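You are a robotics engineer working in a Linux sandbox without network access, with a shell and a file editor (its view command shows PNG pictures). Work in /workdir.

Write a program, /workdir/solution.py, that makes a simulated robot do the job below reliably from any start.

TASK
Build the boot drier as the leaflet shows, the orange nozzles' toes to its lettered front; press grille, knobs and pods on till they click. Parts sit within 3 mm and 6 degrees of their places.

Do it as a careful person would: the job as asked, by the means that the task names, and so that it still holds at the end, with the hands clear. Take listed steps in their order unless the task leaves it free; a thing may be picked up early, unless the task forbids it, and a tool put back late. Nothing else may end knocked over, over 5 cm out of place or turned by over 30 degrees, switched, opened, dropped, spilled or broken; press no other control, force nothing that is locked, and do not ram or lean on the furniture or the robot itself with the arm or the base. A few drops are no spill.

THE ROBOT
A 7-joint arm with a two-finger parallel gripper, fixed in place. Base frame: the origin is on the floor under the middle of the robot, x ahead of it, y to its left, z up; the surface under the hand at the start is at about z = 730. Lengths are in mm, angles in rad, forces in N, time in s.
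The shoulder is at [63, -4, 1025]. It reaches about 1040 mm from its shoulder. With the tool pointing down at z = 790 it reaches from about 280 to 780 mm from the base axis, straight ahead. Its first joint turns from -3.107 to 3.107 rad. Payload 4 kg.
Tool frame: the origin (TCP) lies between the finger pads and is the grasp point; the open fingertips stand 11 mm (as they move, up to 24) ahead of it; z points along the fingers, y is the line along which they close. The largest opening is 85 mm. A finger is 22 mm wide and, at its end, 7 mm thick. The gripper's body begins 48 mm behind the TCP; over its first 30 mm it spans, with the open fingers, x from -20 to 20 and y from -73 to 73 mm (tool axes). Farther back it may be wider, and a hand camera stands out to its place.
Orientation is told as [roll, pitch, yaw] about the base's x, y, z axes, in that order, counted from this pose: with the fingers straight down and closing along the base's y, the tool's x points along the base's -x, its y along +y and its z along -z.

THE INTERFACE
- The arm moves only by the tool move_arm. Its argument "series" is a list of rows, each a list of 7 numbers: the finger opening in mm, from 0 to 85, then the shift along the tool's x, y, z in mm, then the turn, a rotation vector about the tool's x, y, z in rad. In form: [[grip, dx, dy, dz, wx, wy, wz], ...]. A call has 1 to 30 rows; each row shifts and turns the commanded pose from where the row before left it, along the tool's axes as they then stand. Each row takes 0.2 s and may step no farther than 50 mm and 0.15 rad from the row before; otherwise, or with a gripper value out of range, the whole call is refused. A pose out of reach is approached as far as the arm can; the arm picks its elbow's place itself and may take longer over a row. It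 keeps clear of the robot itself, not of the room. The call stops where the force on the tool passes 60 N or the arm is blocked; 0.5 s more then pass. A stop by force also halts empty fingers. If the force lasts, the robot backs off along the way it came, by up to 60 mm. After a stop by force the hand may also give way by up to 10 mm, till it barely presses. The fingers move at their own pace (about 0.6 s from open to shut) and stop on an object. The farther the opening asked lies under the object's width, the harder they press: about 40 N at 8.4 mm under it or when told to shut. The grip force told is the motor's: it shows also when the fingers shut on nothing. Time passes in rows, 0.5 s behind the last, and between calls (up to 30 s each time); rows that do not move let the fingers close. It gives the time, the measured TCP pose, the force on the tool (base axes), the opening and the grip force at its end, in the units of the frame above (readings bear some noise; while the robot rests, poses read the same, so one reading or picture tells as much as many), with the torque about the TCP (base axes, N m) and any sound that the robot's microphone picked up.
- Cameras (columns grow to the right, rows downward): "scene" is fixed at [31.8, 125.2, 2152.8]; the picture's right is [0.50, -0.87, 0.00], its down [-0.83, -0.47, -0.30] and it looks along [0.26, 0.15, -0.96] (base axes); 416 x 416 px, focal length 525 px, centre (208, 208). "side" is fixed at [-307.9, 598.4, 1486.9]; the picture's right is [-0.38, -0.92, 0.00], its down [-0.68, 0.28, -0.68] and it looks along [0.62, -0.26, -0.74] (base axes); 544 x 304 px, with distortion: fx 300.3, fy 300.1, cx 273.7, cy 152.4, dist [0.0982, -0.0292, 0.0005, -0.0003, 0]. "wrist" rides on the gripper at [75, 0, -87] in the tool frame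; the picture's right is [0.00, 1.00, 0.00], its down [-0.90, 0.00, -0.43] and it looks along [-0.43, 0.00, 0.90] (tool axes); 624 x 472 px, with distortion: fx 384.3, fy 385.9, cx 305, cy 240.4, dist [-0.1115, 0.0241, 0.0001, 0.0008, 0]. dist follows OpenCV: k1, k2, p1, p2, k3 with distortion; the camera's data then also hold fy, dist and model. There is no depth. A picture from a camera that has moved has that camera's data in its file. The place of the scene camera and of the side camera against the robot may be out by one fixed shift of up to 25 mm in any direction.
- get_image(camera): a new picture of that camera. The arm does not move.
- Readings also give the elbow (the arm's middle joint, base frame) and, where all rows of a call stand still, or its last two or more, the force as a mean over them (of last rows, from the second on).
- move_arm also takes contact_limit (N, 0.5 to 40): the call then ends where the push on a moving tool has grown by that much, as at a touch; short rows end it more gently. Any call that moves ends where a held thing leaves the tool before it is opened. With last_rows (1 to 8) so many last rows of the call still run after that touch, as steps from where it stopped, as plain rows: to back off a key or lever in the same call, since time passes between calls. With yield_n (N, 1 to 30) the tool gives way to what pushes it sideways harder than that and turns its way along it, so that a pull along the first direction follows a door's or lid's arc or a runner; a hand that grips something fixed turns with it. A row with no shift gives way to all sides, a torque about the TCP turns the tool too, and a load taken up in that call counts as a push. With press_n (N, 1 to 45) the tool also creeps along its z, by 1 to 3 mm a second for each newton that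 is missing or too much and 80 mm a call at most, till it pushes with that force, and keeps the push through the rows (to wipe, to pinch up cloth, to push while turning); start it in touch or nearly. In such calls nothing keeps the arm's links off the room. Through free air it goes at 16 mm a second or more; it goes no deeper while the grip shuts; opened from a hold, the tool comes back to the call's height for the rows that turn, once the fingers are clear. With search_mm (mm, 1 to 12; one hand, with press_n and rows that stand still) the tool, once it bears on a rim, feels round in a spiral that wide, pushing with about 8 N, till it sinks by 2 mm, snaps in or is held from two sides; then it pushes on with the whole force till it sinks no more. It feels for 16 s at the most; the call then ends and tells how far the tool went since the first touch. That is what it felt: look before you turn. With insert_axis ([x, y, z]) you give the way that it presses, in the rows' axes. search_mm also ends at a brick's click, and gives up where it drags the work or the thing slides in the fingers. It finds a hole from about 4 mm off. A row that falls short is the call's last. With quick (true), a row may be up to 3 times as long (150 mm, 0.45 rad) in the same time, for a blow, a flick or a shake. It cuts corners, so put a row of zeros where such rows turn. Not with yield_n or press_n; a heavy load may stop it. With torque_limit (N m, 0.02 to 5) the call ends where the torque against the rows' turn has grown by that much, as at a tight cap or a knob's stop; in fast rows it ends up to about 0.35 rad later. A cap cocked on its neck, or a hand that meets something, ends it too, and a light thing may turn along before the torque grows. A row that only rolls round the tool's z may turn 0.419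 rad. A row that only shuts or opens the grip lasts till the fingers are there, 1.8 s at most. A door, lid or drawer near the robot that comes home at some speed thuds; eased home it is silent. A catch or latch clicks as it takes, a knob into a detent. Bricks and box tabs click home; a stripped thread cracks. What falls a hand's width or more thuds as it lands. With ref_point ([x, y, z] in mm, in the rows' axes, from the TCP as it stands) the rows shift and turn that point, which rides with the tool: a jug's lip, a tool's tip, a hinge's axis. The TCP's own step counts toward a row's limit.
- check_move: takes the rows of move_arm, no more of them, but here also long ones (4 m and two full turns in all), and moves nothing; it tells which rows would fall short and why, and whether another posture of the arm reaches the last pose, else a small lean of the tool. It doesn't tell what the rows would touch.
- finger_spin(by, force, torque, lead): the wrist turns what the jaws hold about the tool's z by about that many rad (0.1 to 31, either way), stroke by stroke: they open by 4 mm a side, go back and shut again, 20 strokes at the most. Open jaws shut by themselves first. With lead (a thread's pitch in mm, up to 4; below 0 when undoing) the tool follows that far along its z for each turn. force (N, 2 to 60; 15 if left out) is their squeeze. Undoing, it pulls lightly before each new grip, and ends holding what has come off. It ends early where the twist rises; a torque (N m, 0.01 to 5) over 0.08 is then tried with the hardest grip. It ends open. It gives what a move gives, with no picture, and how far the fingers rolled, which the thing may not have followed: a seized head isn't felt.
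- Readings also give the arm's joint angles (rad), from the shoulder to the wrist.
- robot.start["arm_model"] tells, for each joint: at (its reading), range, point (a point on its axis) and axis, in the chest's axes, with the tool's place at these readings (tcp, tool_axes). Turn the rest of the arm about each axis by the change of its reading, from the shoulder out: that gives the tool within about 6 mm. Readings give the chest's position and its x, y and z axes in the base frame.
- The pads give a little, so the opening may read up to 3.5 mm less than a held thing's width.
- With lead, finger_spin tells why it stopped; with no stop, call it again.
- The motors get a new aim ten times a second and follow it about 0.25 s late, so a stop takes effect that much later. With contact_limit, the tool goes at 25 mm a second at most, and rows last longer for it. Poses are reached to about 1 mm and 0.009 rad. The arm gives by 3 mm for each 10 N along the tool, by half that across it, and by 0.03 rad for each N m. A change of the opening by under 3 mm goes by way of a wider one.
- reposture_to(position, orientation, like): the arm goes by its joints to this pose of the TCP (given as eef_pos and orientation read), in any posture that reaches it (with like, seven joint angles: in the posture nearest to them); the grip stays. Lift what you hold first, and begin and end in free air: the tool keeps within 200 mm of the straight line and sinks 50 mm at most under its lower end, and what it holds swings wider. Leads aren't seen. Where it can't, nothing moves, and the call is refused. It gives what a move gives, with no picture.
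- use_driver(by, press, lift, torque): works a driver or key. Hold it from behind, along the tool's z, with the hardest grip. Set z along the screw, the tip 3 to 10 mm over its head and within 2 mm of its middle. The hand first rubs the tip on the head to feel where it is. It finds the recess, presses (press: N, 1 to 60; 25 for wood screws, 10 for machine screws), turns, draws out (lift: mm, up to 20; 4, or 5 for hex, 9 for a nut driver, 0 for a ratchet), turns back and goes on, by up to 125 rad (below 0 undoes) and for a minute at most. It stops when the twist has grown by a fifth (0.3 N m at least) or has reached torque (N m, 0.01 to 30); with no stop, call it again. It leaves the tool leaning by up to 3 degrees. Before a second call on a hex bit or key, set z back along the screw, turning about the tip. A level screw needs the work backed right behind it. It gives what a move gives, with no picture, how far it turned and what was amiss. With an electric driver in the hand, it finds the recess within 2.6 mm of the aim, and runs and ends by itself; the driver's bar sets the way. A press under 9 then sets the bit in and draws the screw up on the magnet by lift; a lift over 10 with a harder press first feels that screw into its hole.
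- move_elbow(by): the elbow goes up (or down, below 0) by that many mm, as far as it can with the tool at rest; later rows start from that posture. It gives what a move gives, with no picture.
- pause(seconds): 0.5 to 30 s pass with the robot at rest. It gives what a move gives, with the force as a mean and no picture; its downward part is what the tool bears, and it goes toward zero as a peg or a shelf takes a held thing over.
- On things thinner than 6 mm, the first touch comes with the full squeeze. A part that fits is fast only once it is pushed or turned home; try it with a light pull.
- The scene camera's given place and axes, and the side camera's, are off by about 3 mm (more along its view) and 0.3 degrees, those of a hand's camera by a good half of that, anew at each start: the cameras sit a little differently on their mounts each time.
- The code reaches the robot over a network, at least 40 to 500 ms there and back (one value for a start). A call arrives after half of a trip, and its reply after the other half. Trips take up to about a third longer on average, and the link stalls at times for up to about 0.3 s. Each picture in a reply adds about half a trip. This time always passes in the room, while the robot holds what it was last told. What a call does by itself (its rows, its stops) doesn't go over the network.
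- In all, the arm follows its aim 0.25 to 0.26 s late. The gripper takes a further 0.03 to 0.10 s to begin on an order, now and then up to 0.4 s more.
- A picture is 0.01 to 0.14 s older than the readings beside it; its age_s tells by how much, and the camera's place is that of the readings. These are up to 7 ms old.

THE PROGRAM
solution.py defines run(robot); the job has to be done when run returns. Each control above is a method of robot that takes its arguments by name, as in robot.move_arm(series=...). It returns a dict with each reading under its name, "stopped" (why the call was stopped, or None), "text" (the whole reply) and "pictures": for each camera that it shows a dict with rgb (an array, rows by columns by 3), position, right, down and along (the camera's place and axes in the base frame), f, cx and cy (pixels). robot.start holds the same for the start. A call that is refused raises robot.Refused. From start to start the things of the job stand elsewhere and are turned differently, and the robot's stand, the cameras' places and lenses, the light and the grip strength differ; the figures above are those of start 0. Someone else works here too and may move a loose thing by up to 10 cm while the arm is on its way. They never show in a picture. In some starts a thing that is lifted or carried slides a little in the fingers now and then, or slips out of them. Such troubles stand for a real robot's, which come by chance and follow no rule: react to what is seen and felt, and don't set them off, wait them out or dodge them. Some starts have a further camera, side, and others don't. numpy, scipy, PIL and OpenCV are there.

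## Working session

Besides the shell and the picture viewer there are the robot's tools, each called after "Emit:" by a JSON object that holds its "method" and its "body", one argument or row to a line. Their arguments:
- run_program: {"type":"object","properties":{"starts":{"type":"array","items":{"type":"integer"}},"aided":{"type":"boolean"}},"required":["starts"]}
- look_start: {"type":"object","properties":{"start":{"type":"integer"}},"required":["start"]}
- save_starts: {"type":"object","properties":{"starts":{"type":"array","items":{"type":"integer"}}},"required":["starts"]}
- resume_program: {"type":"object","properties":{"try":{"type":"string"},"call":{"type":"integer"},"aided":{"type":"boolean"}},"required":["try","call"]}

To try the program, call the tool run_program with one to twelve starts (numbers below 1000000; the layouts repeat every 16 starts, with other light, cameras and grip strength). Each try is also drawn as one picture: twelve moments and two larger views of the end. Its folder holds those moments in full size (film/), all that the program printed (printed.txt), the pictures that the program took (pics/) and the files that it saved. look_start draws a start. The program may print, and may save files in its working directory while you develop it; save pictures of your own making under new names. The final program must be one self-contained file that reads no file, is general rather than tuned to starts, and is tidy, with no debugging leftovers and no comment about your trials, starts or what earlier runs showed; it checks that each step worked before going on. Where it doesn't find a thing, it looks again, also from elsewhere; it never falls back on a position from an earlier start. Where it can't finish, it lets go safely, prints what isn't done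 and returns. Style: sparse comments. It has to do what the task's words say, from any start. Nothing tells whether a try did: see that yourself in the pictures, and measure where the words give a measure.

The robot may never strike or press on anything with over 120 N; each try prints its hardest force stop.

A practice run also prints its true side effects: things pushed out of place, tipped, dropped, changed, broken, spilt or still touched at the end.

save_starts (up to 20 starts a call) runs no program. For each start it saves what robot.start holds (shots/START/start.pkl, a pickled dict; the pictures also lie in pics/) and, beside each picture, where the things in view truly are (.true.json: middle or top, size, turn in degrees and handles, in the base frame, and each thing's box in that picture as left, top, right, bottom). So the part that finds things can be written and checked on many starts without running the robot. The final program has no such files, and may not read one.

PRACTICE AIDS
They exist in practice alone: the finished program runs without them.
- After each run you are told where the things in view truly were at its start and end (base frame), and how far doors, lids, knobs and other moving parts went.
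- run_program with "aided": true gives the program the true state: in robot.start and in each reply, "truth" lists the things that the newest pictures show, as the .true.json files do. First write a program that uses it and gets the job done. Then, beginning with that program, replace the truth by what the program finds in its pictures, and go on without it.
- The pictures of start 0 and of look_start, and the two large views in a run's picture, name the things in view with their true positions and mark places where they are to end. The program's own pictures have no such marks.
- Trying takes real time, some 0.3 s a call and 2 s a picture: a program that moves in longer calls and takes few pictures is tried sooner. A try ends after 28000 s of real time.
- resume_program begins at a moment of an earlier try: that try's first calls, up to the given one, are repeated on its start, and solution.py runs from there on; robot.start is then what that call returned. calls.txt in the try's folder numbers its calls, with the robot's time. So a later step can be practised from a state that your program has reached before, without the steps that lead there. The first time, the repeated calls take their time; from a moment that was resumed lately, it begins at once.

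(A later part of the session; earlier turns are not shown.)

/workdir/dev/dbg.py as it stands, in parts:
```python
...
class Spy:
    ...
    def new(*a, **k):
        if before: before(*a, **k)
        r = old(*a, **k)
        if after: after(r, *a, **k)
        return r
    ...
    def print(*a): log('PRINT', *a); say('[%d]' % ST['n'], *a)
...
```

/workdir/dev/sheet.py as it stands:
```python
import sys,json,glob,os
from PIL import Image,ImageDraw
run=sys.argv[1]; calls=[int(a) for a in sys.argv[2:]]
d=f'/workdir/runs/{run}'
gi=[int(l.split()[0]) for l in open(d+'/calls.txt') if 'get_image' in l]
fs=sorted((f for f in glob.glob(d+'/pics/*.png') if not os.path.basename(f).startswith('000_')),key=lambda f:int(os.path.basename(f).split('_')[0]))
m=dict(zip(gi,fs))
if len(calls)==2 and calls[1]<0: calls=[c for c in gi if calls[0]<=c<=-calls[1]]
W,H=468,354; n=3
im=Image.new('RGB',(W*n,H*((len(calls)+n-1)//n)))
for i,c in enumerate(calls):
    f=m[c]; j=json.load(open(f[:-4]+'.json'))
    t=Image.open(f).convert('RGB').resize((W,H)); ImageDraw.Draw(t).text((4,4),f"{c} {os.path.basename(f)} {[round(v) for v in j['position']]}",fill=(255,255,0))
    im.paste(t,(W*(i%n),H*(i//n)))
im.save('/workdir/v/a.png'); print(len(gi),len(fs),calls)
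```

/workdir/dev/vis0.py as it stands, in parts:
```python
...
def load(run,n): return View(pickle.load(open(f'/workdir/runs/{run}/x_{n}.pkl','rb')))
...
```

```bash
cd /workdir; cat src/p3_find.py
```

```text
# ---------------------------------------------------------------- finding things

SURE, LIKELY = 0.66, 0.42


def upright(yaw):
    return turn(Z * yaw)


def find_tray(views):
    cells = cells_about(np.array([300.0, 0]), 900, 3)
    felt, count = plan_view(views, 'felt', cells, TABLE_Z + TRAY_HEIGHT)
    mask = ndimage.binary_opening((felt > 0.5) & (count > 1))
    if mask.sum() < 3000:
        return None
    labels = ndimage.label(ndimage.binary_dilation(mask, iterations=8))[0]
    spots = cells[mask & (labels == np.bincount(labels[mask]).argmax())]
    centre, size, degrees = cv2.minAreaRect(spots.astype(np.float32))
    R = upright(np.radians(degrees + 90 * (size[1] > size[0])))
    R = R if R[:2, 1] @ centre > 0 else R @ upright(np.pi)
    a, b = max(size) / 2, min(size) / 2 + 2
    solids = [box(-a, a, -b, b, -30, 0), box(a - 1, a + 15, -b, b, -30, 15), box(-a - 15, -a + 1, -b, b, -30, 15)]
    return Body(Shape([], solids), [*centre, TABLE_Z + TRAY_HEIGHT], R)


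def vote(images, spots, cells, z, shape, yaws):
    """The body whose spots gather most, each from its own plan view, with that mean as its score."""
    best, step = None, cells[1, 0, 0] - cells[0, 0, 0]
    for yaw in yaws:
        offsets = np.round(np.array(spots) @ upright(yaw)[:2, :2].T / step).astype(int)
        votes = sum(np.roll(image, -offset, (0, 1)) for image, offset in zip(images, offsets)) / len(spots)
        if best is None or votes.max() > best.score:
            best = Body(shape, [*cells.reshape(-1, 2)[votes.argmax()], z], upright(yaw))
            best.score = votes.max()
    return best


def spot_base(views, tray, filled=()):
    """Looks for the pattern of the base's black studs and of the parts in the filled slots."""
    cells, top = cells_about(tray.p, 420, 3), tray.p[2] + BASE_HEIGHT
    marks = {at: ('stud', 9) for at in FRONT + REAR + SOCKETS}
    marks.update({slot.at: (slot.kind.colour, slot.seat + slot.kind.height / 2) for slot in filled
                  if slot.kind is not CUP})
    blobs = {}
    for colour, z in set(marks.values()):
        plan = plan_view(views, colour, cells, top + z)[0]
        blobs[colour, z] = np.minimum(cv2.GaussianBlur(plan, (0, 0), 2.7) - cv2.GaussianBlur(plan, (0, 0), 8), 0.25)
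    base = vote([blobs[mark] for mark in marks.values()], list(marks), cells, top, BASE, np.arange(0, TAU, 0.035))
    return base if base.score > 0.1 else None


def find_base(views, tray):
    base = spot_base(views, tray)
    if base is None:
        return None
    shifts, tried = grid(*[np.arange(-6, 6.1, 1.5)] * 2, np.arange(-6, 6.1, 3)), []
    for yaw in (-0.02, 0, 0.02):
        turned = Body(BASE, base.p, upright(yaw) @ base.R)
        score = match(turned, views, (), shifts, 1.5)[0]
        turned.p, turned.score = turned.p + shifts[score.argmax()], score.max()
        tried.append(turned)
    return refine(max(tried, key=lambda body: body.score), views, [5, 5, 5, 1e-5, 1e-5, 0.1], (), (4, 3, 3, 2))


def settle_base(base, views, world, hiding, reaches):
    """Fits the base in the plane by its studs and the parts that it bears, and scores it."""
    riders = [part.seen_from(world.base.p, world.base.R) for part in world.placed.values()]
    base, drift = Body(BASE, base.p, base.R), np.zeros(3)
    for reach in (*reaches, None):
        bodies = [base] + [rider.carried(base.p, base.R) for rider in riders]
        points, offset, slope, weight = joined(
            edge_terms(view, body, [*hiding, *(other for other in bodies if other is not body)], reach or 3)
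            for view in views for body in bodies)
        if reach:
            J = np.c_[slope[:, :2], cross(points - base.p, slope)[:, 2]]
            step = solve(J, offset, weight, reach, [4, 4, 0.03], drift)
            base.p, base.R, drift = base.p + [*step[:2], 0], upright(step[2]) @ base.R, drift + step
    base.score = share_met(offset, slope, weight)
    return base


def find_leaflet(views, tray):
    """Looks for the white lower edge of the leaflet, which leans away behind the tray."""
    cells, table = cells_about(tray.world([0, 280, 0]), 330, 3), tray.p[2] - TRAY_HEIGHT
    white = cv2.GaussianBlur(plan_view(views, 'white', cells, table + 2)[0], (0, 0), 0.7)
    along = np.linspace(-203, 203, 12)
    spots = [(x, 4) for x in along] + [(x, -4) for x in along] + [(x, 4) for x in (-222, -215, 215, 222)]
    shape = Shape([], [box(-214, 214, 0, 300, -90, 2)])
    leaflet = vote([white] * 12 + [-white] * 16, spots, cells, table, shape,
                   rotvec(tray.R)[2] + np.arange(-0.6, 0.6, 0.015))
    leaflet.R = leaflet.R @ turn(X * np.radians(61))
    return leaflet if leaflet.score > 0.15 else None


def find_table(views, tray):
    """The table, closed in by a wall wherever its wood ends beside or behind the tray."""
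    steps, (a, b, _) = np.arange(20, 700, 4.0), tray.shape.solids[0][1]

    def end(start, way, across):
        cells = tray.world(np.add(start, np.multiply.outer(steps, way))[:, None] + np.multiply.outer(*across))
        wood, count = plan_view(views, 'wood', cells[..., :2], tray.p[2] - TRAY_HEIGHT)
        ended = ((wood > 0.5) | (count == 0)).mean(1) < 0.15
        return steps[ended.argmax()] if ended.any() else steps[-1]

    left, right = (a + end(side * a * X, side * X, (np.linspace(-b, b, 30), Y)) for side in (-1, 1))
    rear = b + end(b * Y, Y, (np.linspace(-a, a, 60), X))
    solids = [box(-left, right, -b - 60, rear, -90, 0)]
    for gap, low in ((0, -90), (62, 235)):  # higher up, fittings may stand out from a wall
        solids += [box(-left, right, rear - gap, 3000, low, 2000), box(-3000, gap - left, -900, 900, low, 2000),
                   box(right - gap, 3000, -900, 900, low, 2000)]
    return Body(Shape([], solids), tray.p - Z * TRAY_HEIGHT, tray.R)


class World:
    def __init__(self, views, tray, base):
        self.tray, self.base = Body(tray.shape, [*tray.p[:2], base.p[2] - BASE_HEIGHT], tray.R), base
        self.table, self.leaflet = find_table(views, self.tray), find_leaflet(views, self.tray)
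        self.loose, self.placed, self.ghosts = [], {}, []

    def move_base(self, base):
        for slot, part in self.placed.items():
            self.placed[slot] = part.seen_from(self.base.p, self.base.R).carried(base.p, base.R)
        self.base = base

    def furniture(self):
        return [body for body in (self.table, self.tray, self.base, self.leaflet) if body]

    def parts(self):
        return self.loose + list(self.placed.values())

    def bodies(self, without=None):
        return [body for body in self.furniture() + self.parts() if body is not without]

    def screens(self, body):
        """The bodies that may hide this one."""
        near = [b for b in self.parts() if b is not body and norm(b.p - body.p) < 190]
        return near + [b for b in (self.base, self.tray, self.leaflet) if b and b.distance(body.p) < 120]

    def floor(self, xy):
        """Height of the surface that a thing at these places rests on."""
        points = np.concatenate([xy[..., :2], np.zeros(xy.shape[:-1] + (1,))], -1)
        z = np.full(xy.shape[:-1], self.table.p[2])
        for body in (self.tray, self.base):
            points[..., 2] = body.p[2]
            inside = (np.abs(body.local(points)[..., :2]) < body.shape.solids[0][1][:2]).all(-1)
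            z = np.where(inside, body.p[2], z)
        return z

    def on_table(self, xy):
        points = np.concatenate([xy, np.full(xy.shape[:-1] + (1,), self.table.p[2])], -1)
        middle, half, _ = self.table.shape.solids[0]
        inside = (np.abs(self.table.local(points) - middle)[..., :2] < half[:2]).all(-1)
        if self.leaflet:
            x, _, z = np.moveaxis(self.leaflet.local(points + 20 * Z), -1, 0)
            inside &= (np.abs(x) > 214) | (z > 2)
        return inside

    def stands(self, part):
        return part.lean < 0.01 and abs(part.p[2] - self.floor(part.p)) < 3

    def on_base(self, part):
        return self.floor(part.middle) == self.base.p[2] < part.middle[2]

    def doubts(self, part):
        """Whether a part was seen poorly, has fallen, or stands so near an edge that it may lean."""
        around = self.floor(part.world(ring(part.shape.radius + 9, 0)))
        return part.score < SURE or not self.stands(part) or np.ptp(around) > 0

    def belied_by(self, view, hiding):
        """Whether a view shows an empty place where a loose part was clearly seen."""
        near = [part for part in self.loose if part.score > SURE and norm(part.p - view.given) < 380]
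        matches = (match(part, [view], self.screens(part) + hiding, margin=3) for part in near)
        return any(seen > 0.7 and score[0] < 0.2 for score, seen in matches)


def resting_turns(kind, fallen):
    yaws = [upright(yaw) for yaw in np.arange(20) * TAU / 20]
    if not fallen:
        return [np.eye(3)] if kind.round else yaws
    if not kind.round:
        return [R @ turn(X * roll) for R in yaws for roll in (-1.57, 1.57, -2.85, 2.85)]
    leaning = [R @ turn(X * 0.5) for R in yaws[::2]] if kind.height < 40 else []
    return leaning + [R @ turn(X * kind.lying) for R in yaws] + [turn(X * np.pi)] * (kind.rings is None)


def flipped(part):
    return Body(part.shape, part.world(Z * part.shape.height), part.R @ turn(X * np.pi))


def ring_evidence(part, views, screens):
    """Above zero where the views show the part's ring pattern at the end that should bear it."""
    z, dark, light = part.shape.rings
    face, total = part.world(Z * z), 0.0
    for view in views:
        ray = view.pose()[0] - face
        facing = ray @ part.R[:, 2] / norm(ray) * (1 if z else -1)
        uv = [view.project(part.world(np.vstack([ring(r, z) for r in radii]))) for radii in (dark, light)]
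        free = distance(screens, face + np.outer(np.geomspace(4, 170, 22), ray / norm(ray))).min() > 0
        if facing > 0.45 and norm(ray) < 290 and free and view.shows(uv[1]).all():
            low, high = (view.sample(view.tones(), spots)[:, 2].mean() for spots in uv)
            total += (np.clip((high - low) / 0.08, 0, 1) - 0.5) * facing ** 2 * (200 / norm(ray)) ** 2
    return total


def looks_flipped(part, views, screens):
    if part.shape.rings:
        return ring_evidence(flipped(part), views, screens) > ring_evidence(part, views, screens)
    return part.shape is CUP and tightness(flipped(part), views, screens) > tightness(part, views, screens) + 0.05


def nearest_views(views, point):
    return sorted([v for v in views if v.shows(v.project(point))], key=lambda v: norm((v.given - point)[:2]))[:5]


def fit_part(part, views, world):
    """Refines a part's pose, prefers it standing on its floor where that fits as well, and scores it."""
    screens = world.screens(part)
    views = [view for view in nearest_views(views, part.middle) if outline(view, part, screens)[3] > 0.3]
    if not views:
        return Body(part.shape, part.p, part.R)
    shifts, spin = grid(*[np.arange(-6, 6.1, 1.5)] * 2, [0]), 1e-4 if part.shape.round else 0.2
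    best = Body(part.shape, part.p + shifts[(match(part, views, screens, shifts)[0] - 0.004 * norm(shifts)).argmax()],
                part.R)
    best = refine(best, views, [8, 8, 5, 0.15, 0.15, spin], screens, (5, 4, 3, 2, 2), best.R, best.middle)
    if looks_flipped(best, views, screens):
        best = flipped(best)
    tight = tightness(best, views, screens)
    if best.lean < 0.5:
        heading = np.arctan2(best.R[1, 0], best.R[0, 0])
        level = Body(part.shape, [*best.middle[:2], world.floor(best.middle)], upright(heading))
        level = refine(level, views, [8, 8, 0.2, 1e-4, 1e-4, spin], screens, (4, 3, 2))
        level_tight = tightness(level, views, screens)
        if level_tight > tight - 0.09 or (best.lean < 0.1 and abs(best.p[2] - level.p[2]) < 2):
            best, tight = level, max(tight, level_tight)
    if best.shape is FILTER and best.lean > np.pi / 2:
        best = flipped(best)
    score, seen = match(best, views, screens)
    sunk = max(0, -distance(world.furniture(), best.world(best.shape.corners)).min() - 5)
    best.score = score[0] * min(1, 0.45 + 0.75 * tight) * min(1, 0.55 + 0.25 * seen) - 0.03 * sunk
    return best


def guess_poses(kind, spot, views, world, fallen, span):
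    """Rough poses of a kind of part within span of a place, standing or fallen, each with a score."""
    span = np.clip(12 + kind.height / 3 * (fallen or not kind.round), span, 36)
    offsets = cells_about(np.zeros(2), span, span / 6).reshape(-1, 2)
    floors = world.floor(spot + offsets)
    shifts, centre = np.c_[offsets, floors - np.median(floors)], np.r_[spot, np.median(floors)]
    views, screens, guesses = nearest_views(views, centre + 15 * Z), world.screens(Body(kind, centre)), []
    for R in resting_turns(kind, fallen):
        corners = kind.corners @ R.T
        part = Body(kind, centre - [*(corners.min(0) + corners.max(0))[:2] / 2, corners[:, 2].min()], R)
        score = match(part, views, screens, shifts, margin=2.5)[0]
        part.p, part.score = part.p + shifts[score.argmax()], score.max()
        guesses.append(part)
    return guesses


def fit_best(guesses, count, views, world):
    guesses = sorted(guesses, key=lambda part: -part.score)[:count]
    return [fit_part(part, views, world) for part in guesses if part.score > max(0.2, 0.75 * guesses[0].score)]


def colour_spots(kind, views, world, centre, half):
    """Where the views agree on a kind's colour: its blobs, the best first, and these with a grid over the rest."""
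    cells = cells_about(centre, half, 4)
    colour, count = plan_view(views, kind.colour, cells, world.floor(cells) + min(kind.height / 2, 18))
    colour = colour * world.on_table(cells) * (count >= min(2, len(views)))
    blob = cv2.GaussianBlur(colour, (0, 0), kind.radius / 6) - cv2.GaussianBlur(colour, (0, 0), kind.radius / 2)
    peaks = (blob == ndimage.maximum_filter(blob, 9)) & (blob > 0.09)
    wide = ndimage.maximum_filter(cv2.GaussianBlur(colour, (0, 0), 3), 7)[::11, ::11] > 0.6
    blobs = cells[peaks][np.argsort(-blob[peaks])]
    return blobs, np.vstack([blobs[:30], cells[::11, ::11][wide]])


def overlap(a, b):
    return min(u.distance(v.world([solid[0] for solid in v.shape.solids])).min() for u, v in ((a, b), (b, a))) < 1


def find_parts(wanted, seeds, views, world, centre, half, close=False):
    """Adds to the world's loose parts what the views show of the wanted {kind: number}; seeds are tried first."""
    def belief(part):
        refuted = not close and any(ghost.shape is part.shape and overlap(ghost, part) for ghost in world.ghosts)
        return part.score + (0.02 if close else 0.08) * world.stands(part) - 0.25 * refuted

    def likeliest(least):
        found = []
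        for part in sorted(tried, key=belief, reverse=True):
            room = sum(other.shape is part.shape for other in found) < wanted[part.shape]
            if room and belief(part) > least and not any(overlap(part, other) for other in world.parts() + found):
                found.append(part)
        return found

    tried = [fit_part(seed, views, world) for seed in seeds if seed.shape in wanted]
    spots = {kind: colour_spots(kind, views, world, centre, half) for kind in wanted}
    for everywhere, fallen in itertools.product((False, True), repeat=2):
        sure = likeliest(SURE - 0.06 if everywhere else np.inf if close else SURE + 0.08)
        for kind in [kind for kind in wanted if sum(part.shape is kind for part in sure) < wanted[kind]]:
            free = [spot for spot in spots[kind][everywhere]
                    if distance(world.parts() + sure, np.r_[spot, world.floor(spot) + 10]) > 4]
            if everywhere:  # a part makes no blob on a floor of its own colour
                guesses = [part for spot in free[:120] for part in guess_poses(kind, spot, views, world, fallen, 22)]
                tried += fit_best(guesses, 8, views, world)
            else:
                for spot in free[:wanted[kind] + (3 if close else 9)]:
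                    tried += fit_best(guess_poses(kind, spot, views, world, fallen, 12), 3, views, world)
    found = likeliest(LIKELY)
    world.loose += found
    return found


def rate(part, views, screens):
    part.score = match(part, views, screens)[0][0] * min(1, 0.45 + 0.75 * tightness(part, views, screens))
    return part


def find_on_post(slot, views, world):
    """The part of a slot, wherever it sits between the mouth and the seat."""
    seat, tried = slot.body(world), []
    screens = [body for body in world.screens(seat) if body is not world.placed.get(slot)]
    lifts = np.outer(np.arange(0, slot.mouth - slot.seat + 3, 2), Z)
    for yaw in [0] if slot.kind.round else np.arange(-0.6, 0.61, 0.15):
        part = Body(slot.kind, seat.p, upright(yaw) @ seat.R)
        score = match(part, views, screens, lifts)[0]
        part.p, part.score = part.p + lifts[score.argmax()], score.max()
        tried.append(part)
    part = max(tried, key=lambda body: body.score)
    spread = [3, 3, 3, 0.06, 0.06, 1e-4 if slot.kind.round else 0.1]
    return rate(refine(part, views, spread, screens, (5, 4, 3, 2, 2), pivot=part.middle), views, screens)


def misfit(part, seat):
    """How far a part is off its seat, as a share of the 3 mm and 6 degrees allowed."""
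    turned = part.lean if part.shape.round else norm(rotvec(part.R @ seat.R.T))
    return max(norm(part.middle - seat.middle) / 3, turned / np.radians(6))


def sight_part(part, view, screens):
    """Corrects a resting part's place from one close view."""
    shifts = grid(*[np.arange(-9, 9.1, 1.5)] * 2, [0])
    score = match(part, [view], screens, shifts)[0] - 0.004 * norm(shifts)
    spread = [3, 3, 0.02, 1e-4, 1e-4, 1e-4 if part.shape.round and part.lean < 0.1 else 0.1]
    fits = [refine(seed, [view], spread, screens, (4, 3, 2, 2), pivot=seed.middle)
            for seed in (part, Body(part.shape, part.p + shifts[score.argmax()], part.R))]
    return rate(max(fits, key=lambda fit: tightness(fit, [view], screens)), [view], screens)


def sight_placed(part, seat, view, screens):
    """Measures a part that was left on its seat."""
    seen = Body(part.shape, [*part.p[:2], seat.p[2]], upright(rotvec(part.R)[2]))
    seen = refine(seen, [view], [1, 1, 0.02, 1e-4, 1e-4, 1e-4 if part.shape.round else 0.1], screens, (5, 3, 2, 2))
    seen.score = tightness(seen, [view], screens)
    return seen


def measure_hold(grasp, view, world):
    """The pose in the tool's frame of a resting part on which the fingers have just closed."""
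    p, R = view.hand
    hold = grasp.part.seen_from(p, R)
    hold.p[1] = grasp.hold.p[1]
    level = cross(R[:, 1], Z) / norm(cross(R[:, 1], Z))
    axes = np.array([level, R[:, 1], cross(level, R[:, 1])]).T
    spin = 1e-4 if hold.shape.round else 0.03
    spread = [2, 0.5, 0.03, 1e-4, 1e-4, spin] if world.stands(grasp.part) else [2, 0.5, 0.3, 0.003, 0.02, 0.01]
    part = refine(hold.carried(p, R), [view], spread, (), (6, 4, 3, 2), axes, p)
    hold = part.seen_from(p, R)
    hold.score = tightness(part, [view])
    return hold


def track_hold(hold, before, view):
    """Follows a gripped part from one picture to the next; it can only have slid or swung between the pads."""
    (p, R), start = view.hand, hold.carried(*before.hand)
    marked = imprinted(start, before).seen_from(*before.hand).carried(p, R)
    points, normals, _ = marked.shape.imprint
    pivot, slides = p + R[:, 2] * 12, grid(np.arange(-6, 6.1, 0.5), [0], np.arange(-24, 24.1, 2))
    tried = []
    for swing in np.arange(-0.24, 0.25, 0.03):
        swung = marked.seen_from(pivot, R).carried(pivot, R @ turn(Y * swing))
        uv = view.project(swung.world(points) + (slides @ R.T)[:, None])
        step = norm(view.sample(view.smooth, uv + normals) - view.sample(view.smooth, uv - normals))
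        score = (step / (step + 15)).mean(1) - 0.002 * norm(slides) - 0.1 * abs(swing)
        swung.p, swung.score = swung.p + R @ slides[score.argmax()], score.max()
        tried.append(swung)
    roll = 0.006 if hold.shape.round else 0.06
    fits = [marked] + [refine(body, [view], [3, 0.3, 3, roll, 0.05, roll], (), (3, 2, 1.5, 1.5), R, pivot)
                       for body in [marked] + sorted(tried, key=lambda body: -body.score)[:3]]
    scores = [tightness(body, [view]) for body in fits]
    best = np.argmax(np.add(scores, [0.07, 0.02, 0, 0, 0]))
    moved = Body(hold.shape, fits[best].p, fits[best].R).seen_from(p, R)
    moved.score = scores[best]
    return moved
```

```bash
cd /workdir; python dev/sheet.py 034_start61 151 158 162 165 169 175
```

```text
82 82 [151, 158, 162, 165, 169, 175]
```

View /workdir/v/a.png

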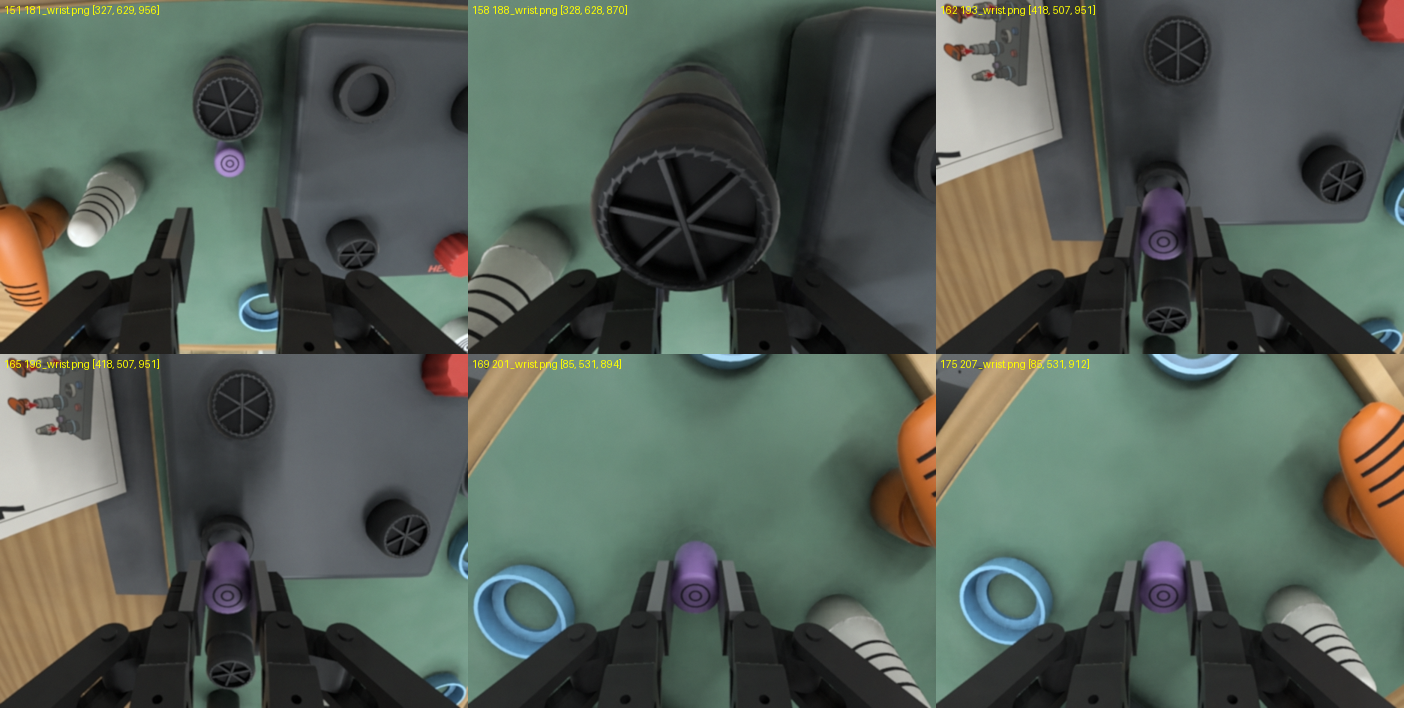

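```bash
cd /workdir; head -75 runs/034_start64/log.txt | cut -c1-260
```

```text
31 41s stock 20 of 20 []
31 41s bearings eye [ 0.54  1.97  0.91 -2.82  0.88 -4.49] bias [-0.48 -1.01 -0.07] base  p[427.2 419.8 797.3] lean0.0 yaw-45.0 sc0.00
31 41s == blue knob
31 41s  plan blue knob p[293.7 266.9 742.3] lean0.0 yaw-0.0 sc1.00 tilt0 beta0 op 46 roll3.1 
34 56s  STALE
34 56s  sight d [-0.7 -0.  -0. ] sc0.88
36 61s    . {'contact_limit': 5} [294.2, 268.8, 798.3] F [-0.9, -0.8, -0.4] op 46.4  stopped in row 17: the force on the tool changed by as much as was asked; the commanded pose now lies on the r 
36 61s PRINT blue knob: the fingers met something on the way to the blue knob
38 63s  SURVEY
68 102s  base 10 views as is d [0. 0. 0.] yaw 0.00 sc0.59
68 102s  base 10 views fit d [-0.   0.1  0. ] yaw 0.00 sc0.59
68 102s  onpost blue knob 10 views d [-2.7 -1.2 -0.6] lean0.5 misfit1.00 sc0.00
68 102s stock 20 of 20 []
68 102s == blue knob
68 102s  plan blue knob p[293.7 266.9 742.3] lean0.0 yaw-0.0 sc1.00 tilt0 beta0 op 46 roll2.3 
71 112s  sight d [-0.3 -0.1 -0. ] sc0.72
78 122s  hold [ 0.29 -0.01 29.34] vs plan [ 0.29 -0.01  0.45] vs seen [0.34 0.31 0.  ] rot [-0.2 -0.  -0.4] sc0.70
79 124s  low route (23, 866)
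82 130s  track d [-0. -0. -0.] rot [-0.  0.  0.] sc0.68
86 135s    . {'contact_limit': 6.0} [420.9, 345.5, 826.6] F [1.1, 0.4, -2.4] op 27.7 snap stopped in row 4: the force on the tool changed by as much as was asked; the commanded pose now lies on the ro 
86 135s  low [ 0.9  0.3 20. ] [-0.7  0.2 16. ] [ 0.   0.1 14.5] [ 0.1  0.  -0.2]! lean0.2
86 135s  home True [ 0.1  0.  -0.2] snap
90 139s  placed vs held [-0.47 -0.3   0.16] vs seat [-0.33 -0.26  0.  ] sc0.71 
90 139s == red knob
97 154s    . {} [-32.5, 456.0, 882.0] F [0.3, 0.5, -0.2] op 85.2  stopped in row 15: the arm was blocked (arm near the robot's body); the commanded pose is now the measured one 
97 154s PRINT red knob: stopped in row 15: the arm was blocked (arm near the robot's body); the commanded pose is now the measured one
98 155s  SURVEY
128 196s  base 10 views as is d [0. 0. 0.] yaw 0.00 sc0.58
128 196s  base 10 views fit d [ 0. -0.  0.] yaw 0.00 sc0.58
128 196s  onpost red knob 10 views d [-3.9 -3.8 13.6] lean0.7 misfit4.90 sc0.04
128 196s stock 19 of 19 []
128 196s == red knob
135 215s    . {} [-52.1, 465.5, 881.9] F [-0.2, 0.5, 0.8] op 85.2  stopped in row 6: the arm was blocked (arm near the robot's body); the commanded pose is now the measured one 
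135 215s PRINT red knob: stopped in row 6: the arm was blocked (arm near the robot's body); the commanded pose is now the measured one
136 216s  SURVEY
166 257s  base 10 views as is d [0. 0. 0.] yaw 0.00 sc0.58
166 257s  base 10 views fit d [-0.1 -0.   0. ] yaw 0.01 sc0.58
166 257s  onpost red knob 10 views d [-3.8 -3.8 13.1] lean0.5 misfit4.72 sc0.04
166 257s stock 19 of 19 []
166 257s == red knob
174 279s    . {} [-22.5, 449.7, 882.1] F [0.6, -0.6, -0.7] op 85.2  stopped in row 21: the arm was blocked (arm near the robot's body); the commanded pose is now the measured one 
174 279s PRINT red knob: stopped in row 21: the arm was blocked (arm near the robot's body); the commanded pose is now the measured one
175 280s  SURVEY
205 321s  base 10 views as is d [0. 0. 0.] yaw 0.00 sc0.58
205 321s  base 10 views fit d [0.1 0.  0. ] yaw 0.01 sc0.58
205 321s  onpost red knob 10 views d [-3.8 -3.8 13. ] lean0.6 misfit4.69 sc0.04
205 321s stock 19 of 19 []
205 321s == red knob
212 341s    . {} [-36.3, 457.4, 881.0] F [0.6, -0.4, -0.2] op 85.2  stopped in row 14: the arm was blocked (arm near the robot's body); the commanded pose is now the measured one 
212 341s PRINT red knob: stopped in row 14: the arm was blocked (arm near the robot's body); the commanded pose is now the measured one
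213 342s  SURVEY
243 383s  base 10 views as is d [0. 0. 0.] yaw 0.00 sc0.58
243 383s  base 10 views fit d [0. 0. 0.] yaw 0.03 sc0.58
243 383s  onpost red knob 10 views d [-2.5 -4.7 11. ] lean0.5 misfit4.09 sc0.03
243 383s stock 19 of 19 []
243 383s == red knob
254 414s  examine red knob p[ -2.9 473.6 730.3] lean0.0 yaw-0.1 sc0.84 -> red knob p[  1.8 476.7 735.7] lean26.7 yaw-7.6 sc0.97
254 414s  plan red knob p[  1.8 476.7 735.7] lean26.7 yaw-7.6 sc0.97 tilt27 beta0 op 46 roll4.0 
255 420s    . {} [5.4, 423.2, 882.9] F [0.1, 0.7, 0.0] op 46.1  stopped in row 20: the arm was blocked (arm near the robot's body); the commanded pose is now the measured one 
255 420s PRINT red knob: stopped in row 20: the arm was blocked (arm near the robot's body); the commanded pose is now the measured one
256 421s  SURVEY
286 461s  base 10 views as is d [0. 0. 0.] yaw 0.00 sc0.58
286 461s  base 10 views fit d [ 0. -0.  0.] yaw 0.02 sc0.58
286 461s  onpost red knob 10 views d [-2.7 -4.7 11.2] lean0.3 misfit4.14 sc0.03
286 461s stock 19 of 19 ['red knob p[  2.  477.2 736.1] lean28.3 yaw-8.1 sc1.00']
286 461s == red knob
290 475s    . {} [-17.5, 437.8, 867.1] F [0.2, -0.2, 0.3] op 85.4  stopped in row 16: the arm was blocked (arm near the robot's body); the commanded pose is now the measured one 
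290 475s PRINT red knob: stopped in row 16: the arm was blocked (arm near the robot's body); the commanded pose is now the measured one
291 476s  SURVEY
321 517s  base 10 views as is d [0. 0. 0.] yaw 0.00 sc0.58
321 517s  base 10 views fit d [ 0.1 -0.1  0. ] yaw 0.00 sc0.58
321 517s  onpost red knob 10 views d [-3.7 -3.9 13.1] lean0.4 misfit4.72 sc0.04
321 517s stock 19 of 19 ['red knob p[  1.8 477.1 736. ] lean28.1 yaw-8.1 sc1.00']
321 517s == red knob
326 538s    . {} [7.8, 436.7, 865.2] F [-0.1, -0.5, -0.9] op 85.4  stopped in row 27: the arm was blocked (arm near the robot's body); the commanded pose is now the measured one 
```

```bash
cd /workdir; for d in runs/034_start*; do echo $d $(grep -c STALE $d/log.txt) stale, $(grep -c 'low route None' $d/log.txt)/$(grep -c 'low route' $d/log.txt) none, $(grep -c SURVEY $d/log.txt) surveys; grep ' hold ' $d/log.txt | awk '{s=$NF; sub("sc","",s); if (s<0.55) print "    ", $1, $NF}' | tr '\n' ' '; echo; done; tail -30 runs/034_start61/log.txt | cut -c1-200; cat runs/034_start61/printed.txt | tail
```

```text
runs/034_start60 0 stale, 0/20 none, 2 surveys

runs/034_start61 0 stale, 3/27 none, 0 surveys
     158 sc0.33 
runs/034_start62 0 stale, 2/23 none, 1 surveys
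     139 sc0.54 
runs/034_start63 0 stale, 3/24 none, 1 surveys

runs/034_start64 1 stale, 0/23 none, 11 surveys
     480 sc0.54 
runs/034_start65 1 stale, 0/21 none, 2 surveys
     155 sc0.53 
runs/034_start66 0 stale, 0/20 none, 1 surveys
     117 sc0.54      139 sc0.46 
runs/034_start67 0 stale, 1/22 none, 1 surveys
     117 sc0.53 
runs/034_start68 0 stale, 0/24 none, 3 surveys
     133 sc0.54 
runs/034_start69 0 stale, 2/20 none, 1 surveys

runs/034_start70 0 stale, 0/21 none, 1 surveys

runs/034_start71 0 stale, 0/22 none, 1 surveys

340 616s PRINT Stopped: too many setbacks
344 621s  track d [-0.  0.  0.] rot [ 0. -0. -0.] sc0.69
344 621s  PUT DOWN pod p[236.4 332.5 742. ] lean0.0 yaw120.0 sc0.00
345 624s    MOVE_ELBOW [1.286, 0.581, 0.499, 2.026, -0.648, 0.592, -1.904] None
345 624s  low route (11, 814)
348 628s  track d [ 0. -0. -0.] rot [ 0.  0. -0.] sc0.73
349 631s    . {'contact_limit': 4} [239.8, 327.9, 785.0] F [0.0, -0.5, -0.3] op 21.6  stopped in row 4: the force on the tool changed by as much as was asked; the commanded pose now lies on the ro 
349 631s  low [ 0.3 -0.5 11. ]! lean0.1
350 632s    . {'contact_limit': 4} [239.6, 328.0, 785.0] F [-0.4, 1.0, 0.8] op 21.6  stopped in row 2: the force on the tool changed by as much as was asked; the commanded pose now lies on the ro 
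350 632s  low [ 0.1 -0.4 11. ]! lean0.1
350 632s PRINT withdrawing: something is in the way
354 637s  track d [-0. -0.  0.] rot [ 0.  0. -0.] sc0.96
354 637s  PUT DOWN pod p[161.4 488.  744.7] lean15.5 yaw180.0 sc0.00
354 637s  low route (17, 861)
357 644s  track d [ 0.  0. -0.] rot [ 0.  0. -0.] sc0.89
358 647s    . {'contact_limit': 4} [176.1, 489.0, 784.6] F [-0.6, 0.7, 1.4] op 21.6  stopped in row 4: the force on the tool changed by as much as was asked; the commanded pose now lies on the ro 
358 647s  low [-0.   0.  10.8]! lean0.2
359 648s    . {'contact_limit': 4} [176.1, 488.9, 784.6] F [-0.7, -0.4, 0.0] op 21.6  stopped in row 2: the force on the tool changed by as much as was asked; the commanded pose now lies on the ro 
359 648s  low [-0.  -0.1 10.8]! lean0.2
359 648s PRINT withdrawing: something is in the way
363 653s  track d [ 0. -0.  0.] rot [ 0. -0.  0.] sc0.94
363 653s  PUT DOWN pod p[109.1 516.3 742. ] lean0.0 yaw-150.0 sc0.00
363 653s  low route (14, 814)
366 659s  track d [ 0. -0.  0.] rot [-0. -0. -0.] sc0.86
367 661s    . {'contact_limit': 4} [115.5, 520.3, 785.0] F [0.2, -0.5, 0.7] op 21.6  stopped in row 4: the force on the tool changed by as much as was asked; the commanded pose now lies on the ro 
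367 661s  low [ 0.8  0.1 11. ]! lean0.2
368 662s    . {'contact_limit': 4} [115.4, 520.4, 785.0] F [0.1, 0.4, -0.1] op 21.6  stopped in row 2: the force on the tool changed by as much as was asked; the commanded pose now lies on the ro 
368 662s  low [ 0.7  0.2 11. ]! lean0.2
368 662s PRINT withdrawing: something is in the way
368 662s PRINT Not done: left pod, right pod, grille, rear left riser, rear right riser, front left riser, front right riser, rear left cup, rear right cup, front left cup, front right cup, left exten
[310] left pod: something is in the way
[320] left pod: something is in the way
[329] left pod: something is in the way
[340] left pod: something is in the way
[340] Stopped: too many setbacks
[350] withdrawing: something is in the way
[359] withdrawing: something is in the way
[368] withdrawing: something is in the way
[368] Not done: left pod, right pod, grille, rear left riser, rear right riser, front left riser, front right riser, rear left cup, rear right cup, front left cup, front right cup, left extension, right extension, left cone, right cone, left boot, right boot.
calls 368 sim 662 cpu 46
```

```bash
cd /workdir; sed -n 76,125p runs/034_start64/log.txt | cut -c1-240; python - <<'E'
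import pickle,numpy as np
np.set_printoptions(precision=2,suppress=True,linewidth=200)
q=pickle.load(open('runs/034_start64/q.pkl','rb'))
for n in (90,91,92,93,94,95,96,97,133,134,135,174,212,254,255,290,326,361):
    for r in q[q[:,0]==n]: print(int(r[0]),r[1:8],r[8:11].round(),r[11:14].round(),r[14:])
E
grep -l "near the robot" runs/*/log.txt runs/*/printed.txt
```

```text
326 538s PRINT red knob: stopped in row 27: the arm was blocked (arm near the robot's body); the commanded pose is now the measured one
327 539s  SURVEY
357 580s  base 10 views as is d [0. 0. 0.] yaw 0.00 sc0.58
357 580s  base 10 views fit d [ 0.  -0.1  0. ] yaw -0.02 sc0.58
357 580s  onpost red knob 10 views d [-3.4 -3.8 13.3] lean0.6 misfit4.75 sc0.04
357 580s stock 19 of 19 ['red knob p[  1.7 477.2 735.7] lean28.2 yaw-8.0 sc1.00']
357 580s == red knob
361 597s    . {} [9.8, 438.1, 864.7] F [0.1, 0.0, -0.3] op 85.4  stopped in row 27: the arm was blocked (arm near the robot's body); the commanded pose is now the measured one 
361 597s PRINT red knob: stopped in row 27: the arm was blocked (arm near the robot's body); the commanded pose is now the measured one
362 598s  SURVEY
392 639s  base 10 views as is d [0. 0. 0.] yaw 0.00 sc0.58
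392 639s  base 10 views fit d [-0.  0.  0.] yaw 0.01 sc0.58
392 639s  onpost red knob 10 views d [-3.4 -3.7 13.1] lean0.3 misfit4.68 sc0.04
392 639s stock 19 of 19 ['red knob p[  1.8 477.2 735.7] lean28.1 yaw-8.1 sc1.00']
392 639s == red knob
402 667s  examine red knob p[  1.8 477.2 735.7] lean28.1 yaw-8.1 sc1.00 -> red knob p[  2.  477.2 736.6] lean29.4 yaw-39.4 sc0.98
402 667s  plan red knob p[  2.  477.2 736.6] lean29.4 yaw-39.4 sc0.98 tilt29 beta0 op 46 roll3.9 
406 677s  sight d [-0.2 -0.7 -0. ] sc0.94
413 688s  hold [-2.18  0.05 30.07] vs plan [-2.18  0.05  1.18] vs seen [-2.05 -0.76  1.  ] rot [ 0.1 -0.1 -0.1] sc0.70
414 690s  low route (38, 863)
418 700s  track d [-0.  0.  0.] rot [-0.  0. -0.] sc0.76
422 705s    . {'contact_limit': 6.0} [353.9, 413.4, 825.5] F [0.3, 1.0, -0.4] op 27.3 snap stopped in row 4: the force on the tool changed by as much as was asked; the commanded pose now lies on the ro 
422 705s  low [ 0.7 -0.1 18.9] [-0.5  0.1 16.9] [-0.4 -0.8 13.8] [-1.  -0.6 -2.1]! lean0.2
422 705s  home True [-1.  -0.6 -2.1] snap
426 709s  placed vs held [0.8  0.51 2.08] vs seat [-0.19 -0.12 -0.  ] sc0.74 
426 709s == filter
426 709s  plan filter p[174.8 512.5 742.2] lean0.0 yaw-0.0 sc1.00 tilt0 beta0 op 54 roll2.1 
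429 714s  sight d [ 0.2 -0.2 -0. ] sc1.00
436 723s  hold [ 0.67  0.07 34.4 ] vs plan [0.67 0.07 0.3 ] vs seen [ 0.35 -0.11  0.  ] rot [-0.1  0.  -0.2] sc0.73
437 726s  low route (17, 871)
440 731s  track d [0. 0. 0.] rot [ 0.  0. -0.] sc0.80
444 735s  low [-0.3  0.8 16.5] [-0.1  1.  13.6] [ 1.1 -0.3 11.5] [0.7 0.8 0.1] lean0.3
444 735s  home True [0.7 0.8 0.1] 
448 739s  placed vs held [-0.54  0.32 -0.11] vs seat [0.17 1.07 0.  ] sc0.82 
448 739s == left pod
448 739s  plan pod p[259.7 347.2 742.3] lean0.0 yaw0.0 sc0.70 tilt0 beta0 op 40 roll3.7 
451 744s  sight d [-0.2  0.1 -0. ] sc0.67
458 753s  hold [ 0.45  0.03 41.47] vs plan [0.45 0.03 0.18] vs seen [ 0.49  0.46 -0.  ] rot [-0.1  0.1  0.1] sc0.68
459 755s  low route (26, 878)
462 763s  track d [0. 0. 0.] rot [ 0.  0. -0.] sc0.83
466 768s    . {'contact_limit': 6.0} [364.4, 562.1, 839.0] F [-0.1, 0.4, 0.0] op 21.8 snap stopped in row 4: the force on the tool changed by as much as was asked; the commanded pose now lies on the ro 
466 768s  low [ 0.1 -0.1 17.9] [-0.1 -0.2 16.9] [ 0.  -0.1 13. ] [ 0.7 -0.2  0.1]! lean0.1
466 768s  home True [ 0.7 -0.2  0.1] snap
470 771s  placed vs held [-0.33 -0.03 -0.13] vs seat [ 0.37 -0.27  0.  ] sc0.74 
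470 771s == right pod
470 771s  plan pod p[554.5 208.  742.3] lean0.0 yaw-0.1 sc0.88 tilt0 beta0 op 40 roll1.4 
473 777s  sight d [-0.2 -0.3 -0. ] sc0.65
480 786s  hold [ 0.87  0.21 41.33] vs plan [0.87 0.21 0.05] vs seen [ 0.66 -0.54 -0.  ] rot [-0.5  0.1  0.2] sc0.54
481 788s  low route (39, 877)
482 793s    . {} [586.2, 303.8, 861.4] F [0.9, 0.6, 0.2] op 0.1  stopped in row 21: the held thing left the tool; the commanded pose is now the measured one 
91 [ 1.67  0.87 -0.06  1.15  0.04  1.35 -0.03] [  33.  318. 1301.] [-10. 532. 861.] [ 0.   -0.22 -1.45]
92 [ 1.67  0.86 -0.06  1.15  0.04  1.35 -0.03] [  33.  318. 1301.] [ -9. 532. 861.] [ 0.   -0.22 -1.45]
94 [ 1.72  0.68 -0.37  1.61  0.51  1.02  0.96] [  26.  260. 1354.] [-57. 466. 859.] [-0.   -0.21  0.14]
95 [ 1.72  0.68 -0.37  1.61  0.51  1.02  0.96] [  26.  260. 1354.] [-57. 466. 859.] [-0.   -0.21  0.14]
97 [ 1.71  0.53 -0.17  1.74  0.23  0.85 -0.01] [  37.  208. 1389.] [-32. 456. 882.] [ 0.1   0.03 -1.14]
133 [ 1.81  0.66 -0.22  1.62  0.42  0.99  1.03] [   4.  249. 1356.] [-58. 467. 860.] [ 0.   -0.22  0.13]
135 [ 1.76  0.61 -0.26  1.62  0.4   1.01  0.8 ] [  20.  237. 1371.] [-52. 466. 882.] [ 0.06 -0.18 -0.15]
174 [ 1.7   0.48 -0.1   1.81  0.1   0.77 -0.48] [  42.  196. 1398.] [-22. 450. 882.] [-0.01  0.09 -1.77]
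212 [ 1.72  0.54 -0.18  1.73  0.24  0.86  0.04] [  34.  212. 1387.] [-36. 457. 881.] [ 0.1   0.02 -1.08]
255 [ 1.68  0.35  0.08  2.09 -0.31  0.47 -1.47] [  50.  147. 1422.] [  5. 423. 883.] [-0.23 -0.15  3.04]
290 [ 1.69  0.47 -0.15  1.92  0.25  0.64  0.37] [  44.  190. 1400.] [-18. 438. 867.] [ 0.14  0.07 -0.76]
326 [ 1.69  0.45  0.04  1.95 -0.1   0.61 -0.62] [  44.  184. 1404.] [  8. 437. 865.] [-0.12  0.08 -2.19]
361 [ 1.7   0.45  0.07  1.95 -0.15  0.61 -0.77] [  39.  183. 1406.] [ 10. 438. 865.] [-0.14  0.05 -2.4 ]
runs/034_start64/log.txt
runs/034_start64/printed.txt
```

```bash
cd /workdir; python dev/sheet.py 034_start64 34 71 78 93 96 254; sed -n 33,38p runs/034_start64/calls.txt | cut -c1-300; ls runs/034_start64/film
```

```text
229 229 [34, 71, 78, 93, 96, 254]
33 55.6 s pause
34 55.7 s get_image
35 56.8 s move_arm
36 60.8 s move_arm
37 61.9 s pause
38 63.3 s move_arm
00_0s.png
01_33s.png
02_95s.png
03_139s.png
04_206s.png
05_348s.png
06_486s.png
07_761s.png
08_892s.png
09_1047s.png
10_1293s.png
11_1494s.png
```

View /workdir/v/a.png

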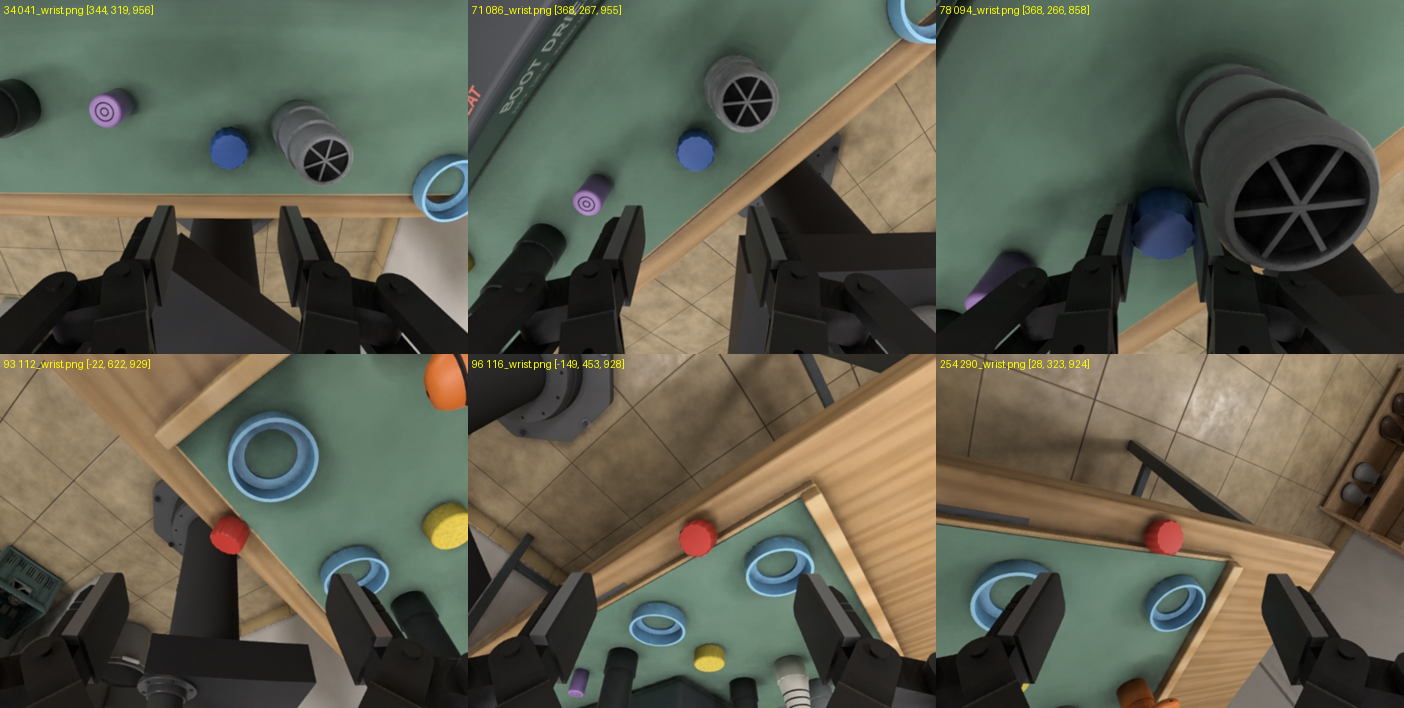

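View /workdir/runs/034_start64/film/03_139s.png

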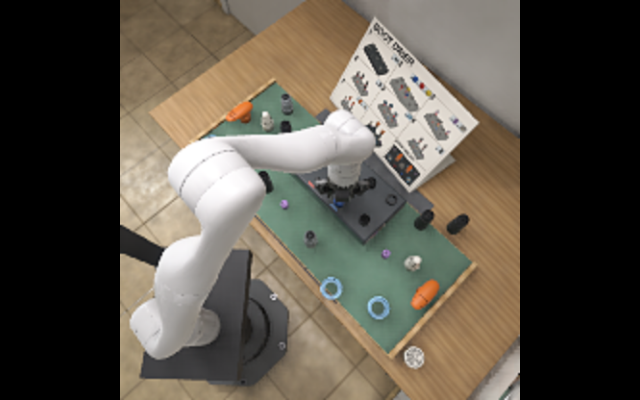

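```bash
cd /workdir; ls runs/034_start64/pics | grep -v wrist | head; cat runs/034_start64/pics/000_scene.json; python - <<'E'
from PIL import Image
import glob,os
a=Image.open('runs/034_start64/pics/000_scene.png').convert('RGB').resize((832,832))
f='runs/034_start64/pics/000_side.png'
b=Image.open(f if os.path.exists(f) else 'start0/pics/000_side.png').convert('RGB'); b=b.resize((b.width*3//2,b.height*3//2))
im=Image.new('RGB',(832+b.width,832)); im.paste(a,(0,0)); im.paste(b,(832,0)); im.save('v/a.png')
E
```

```text
000_scene.json
000_scene.png
000_side.json
000_side.png
001_scene.json
001_scene.png
{"position": [367.6, -13.9, 1806.9], "right": [0.9996, 0.0286, 0.0], "down": [0.0269, -0.9413, -0.3365], "along": [-0.0096, 0.3363, -0.9417], "f": 387.3, "cx": 208.0, "cy": 208.0, "age_s": 0.114}
```

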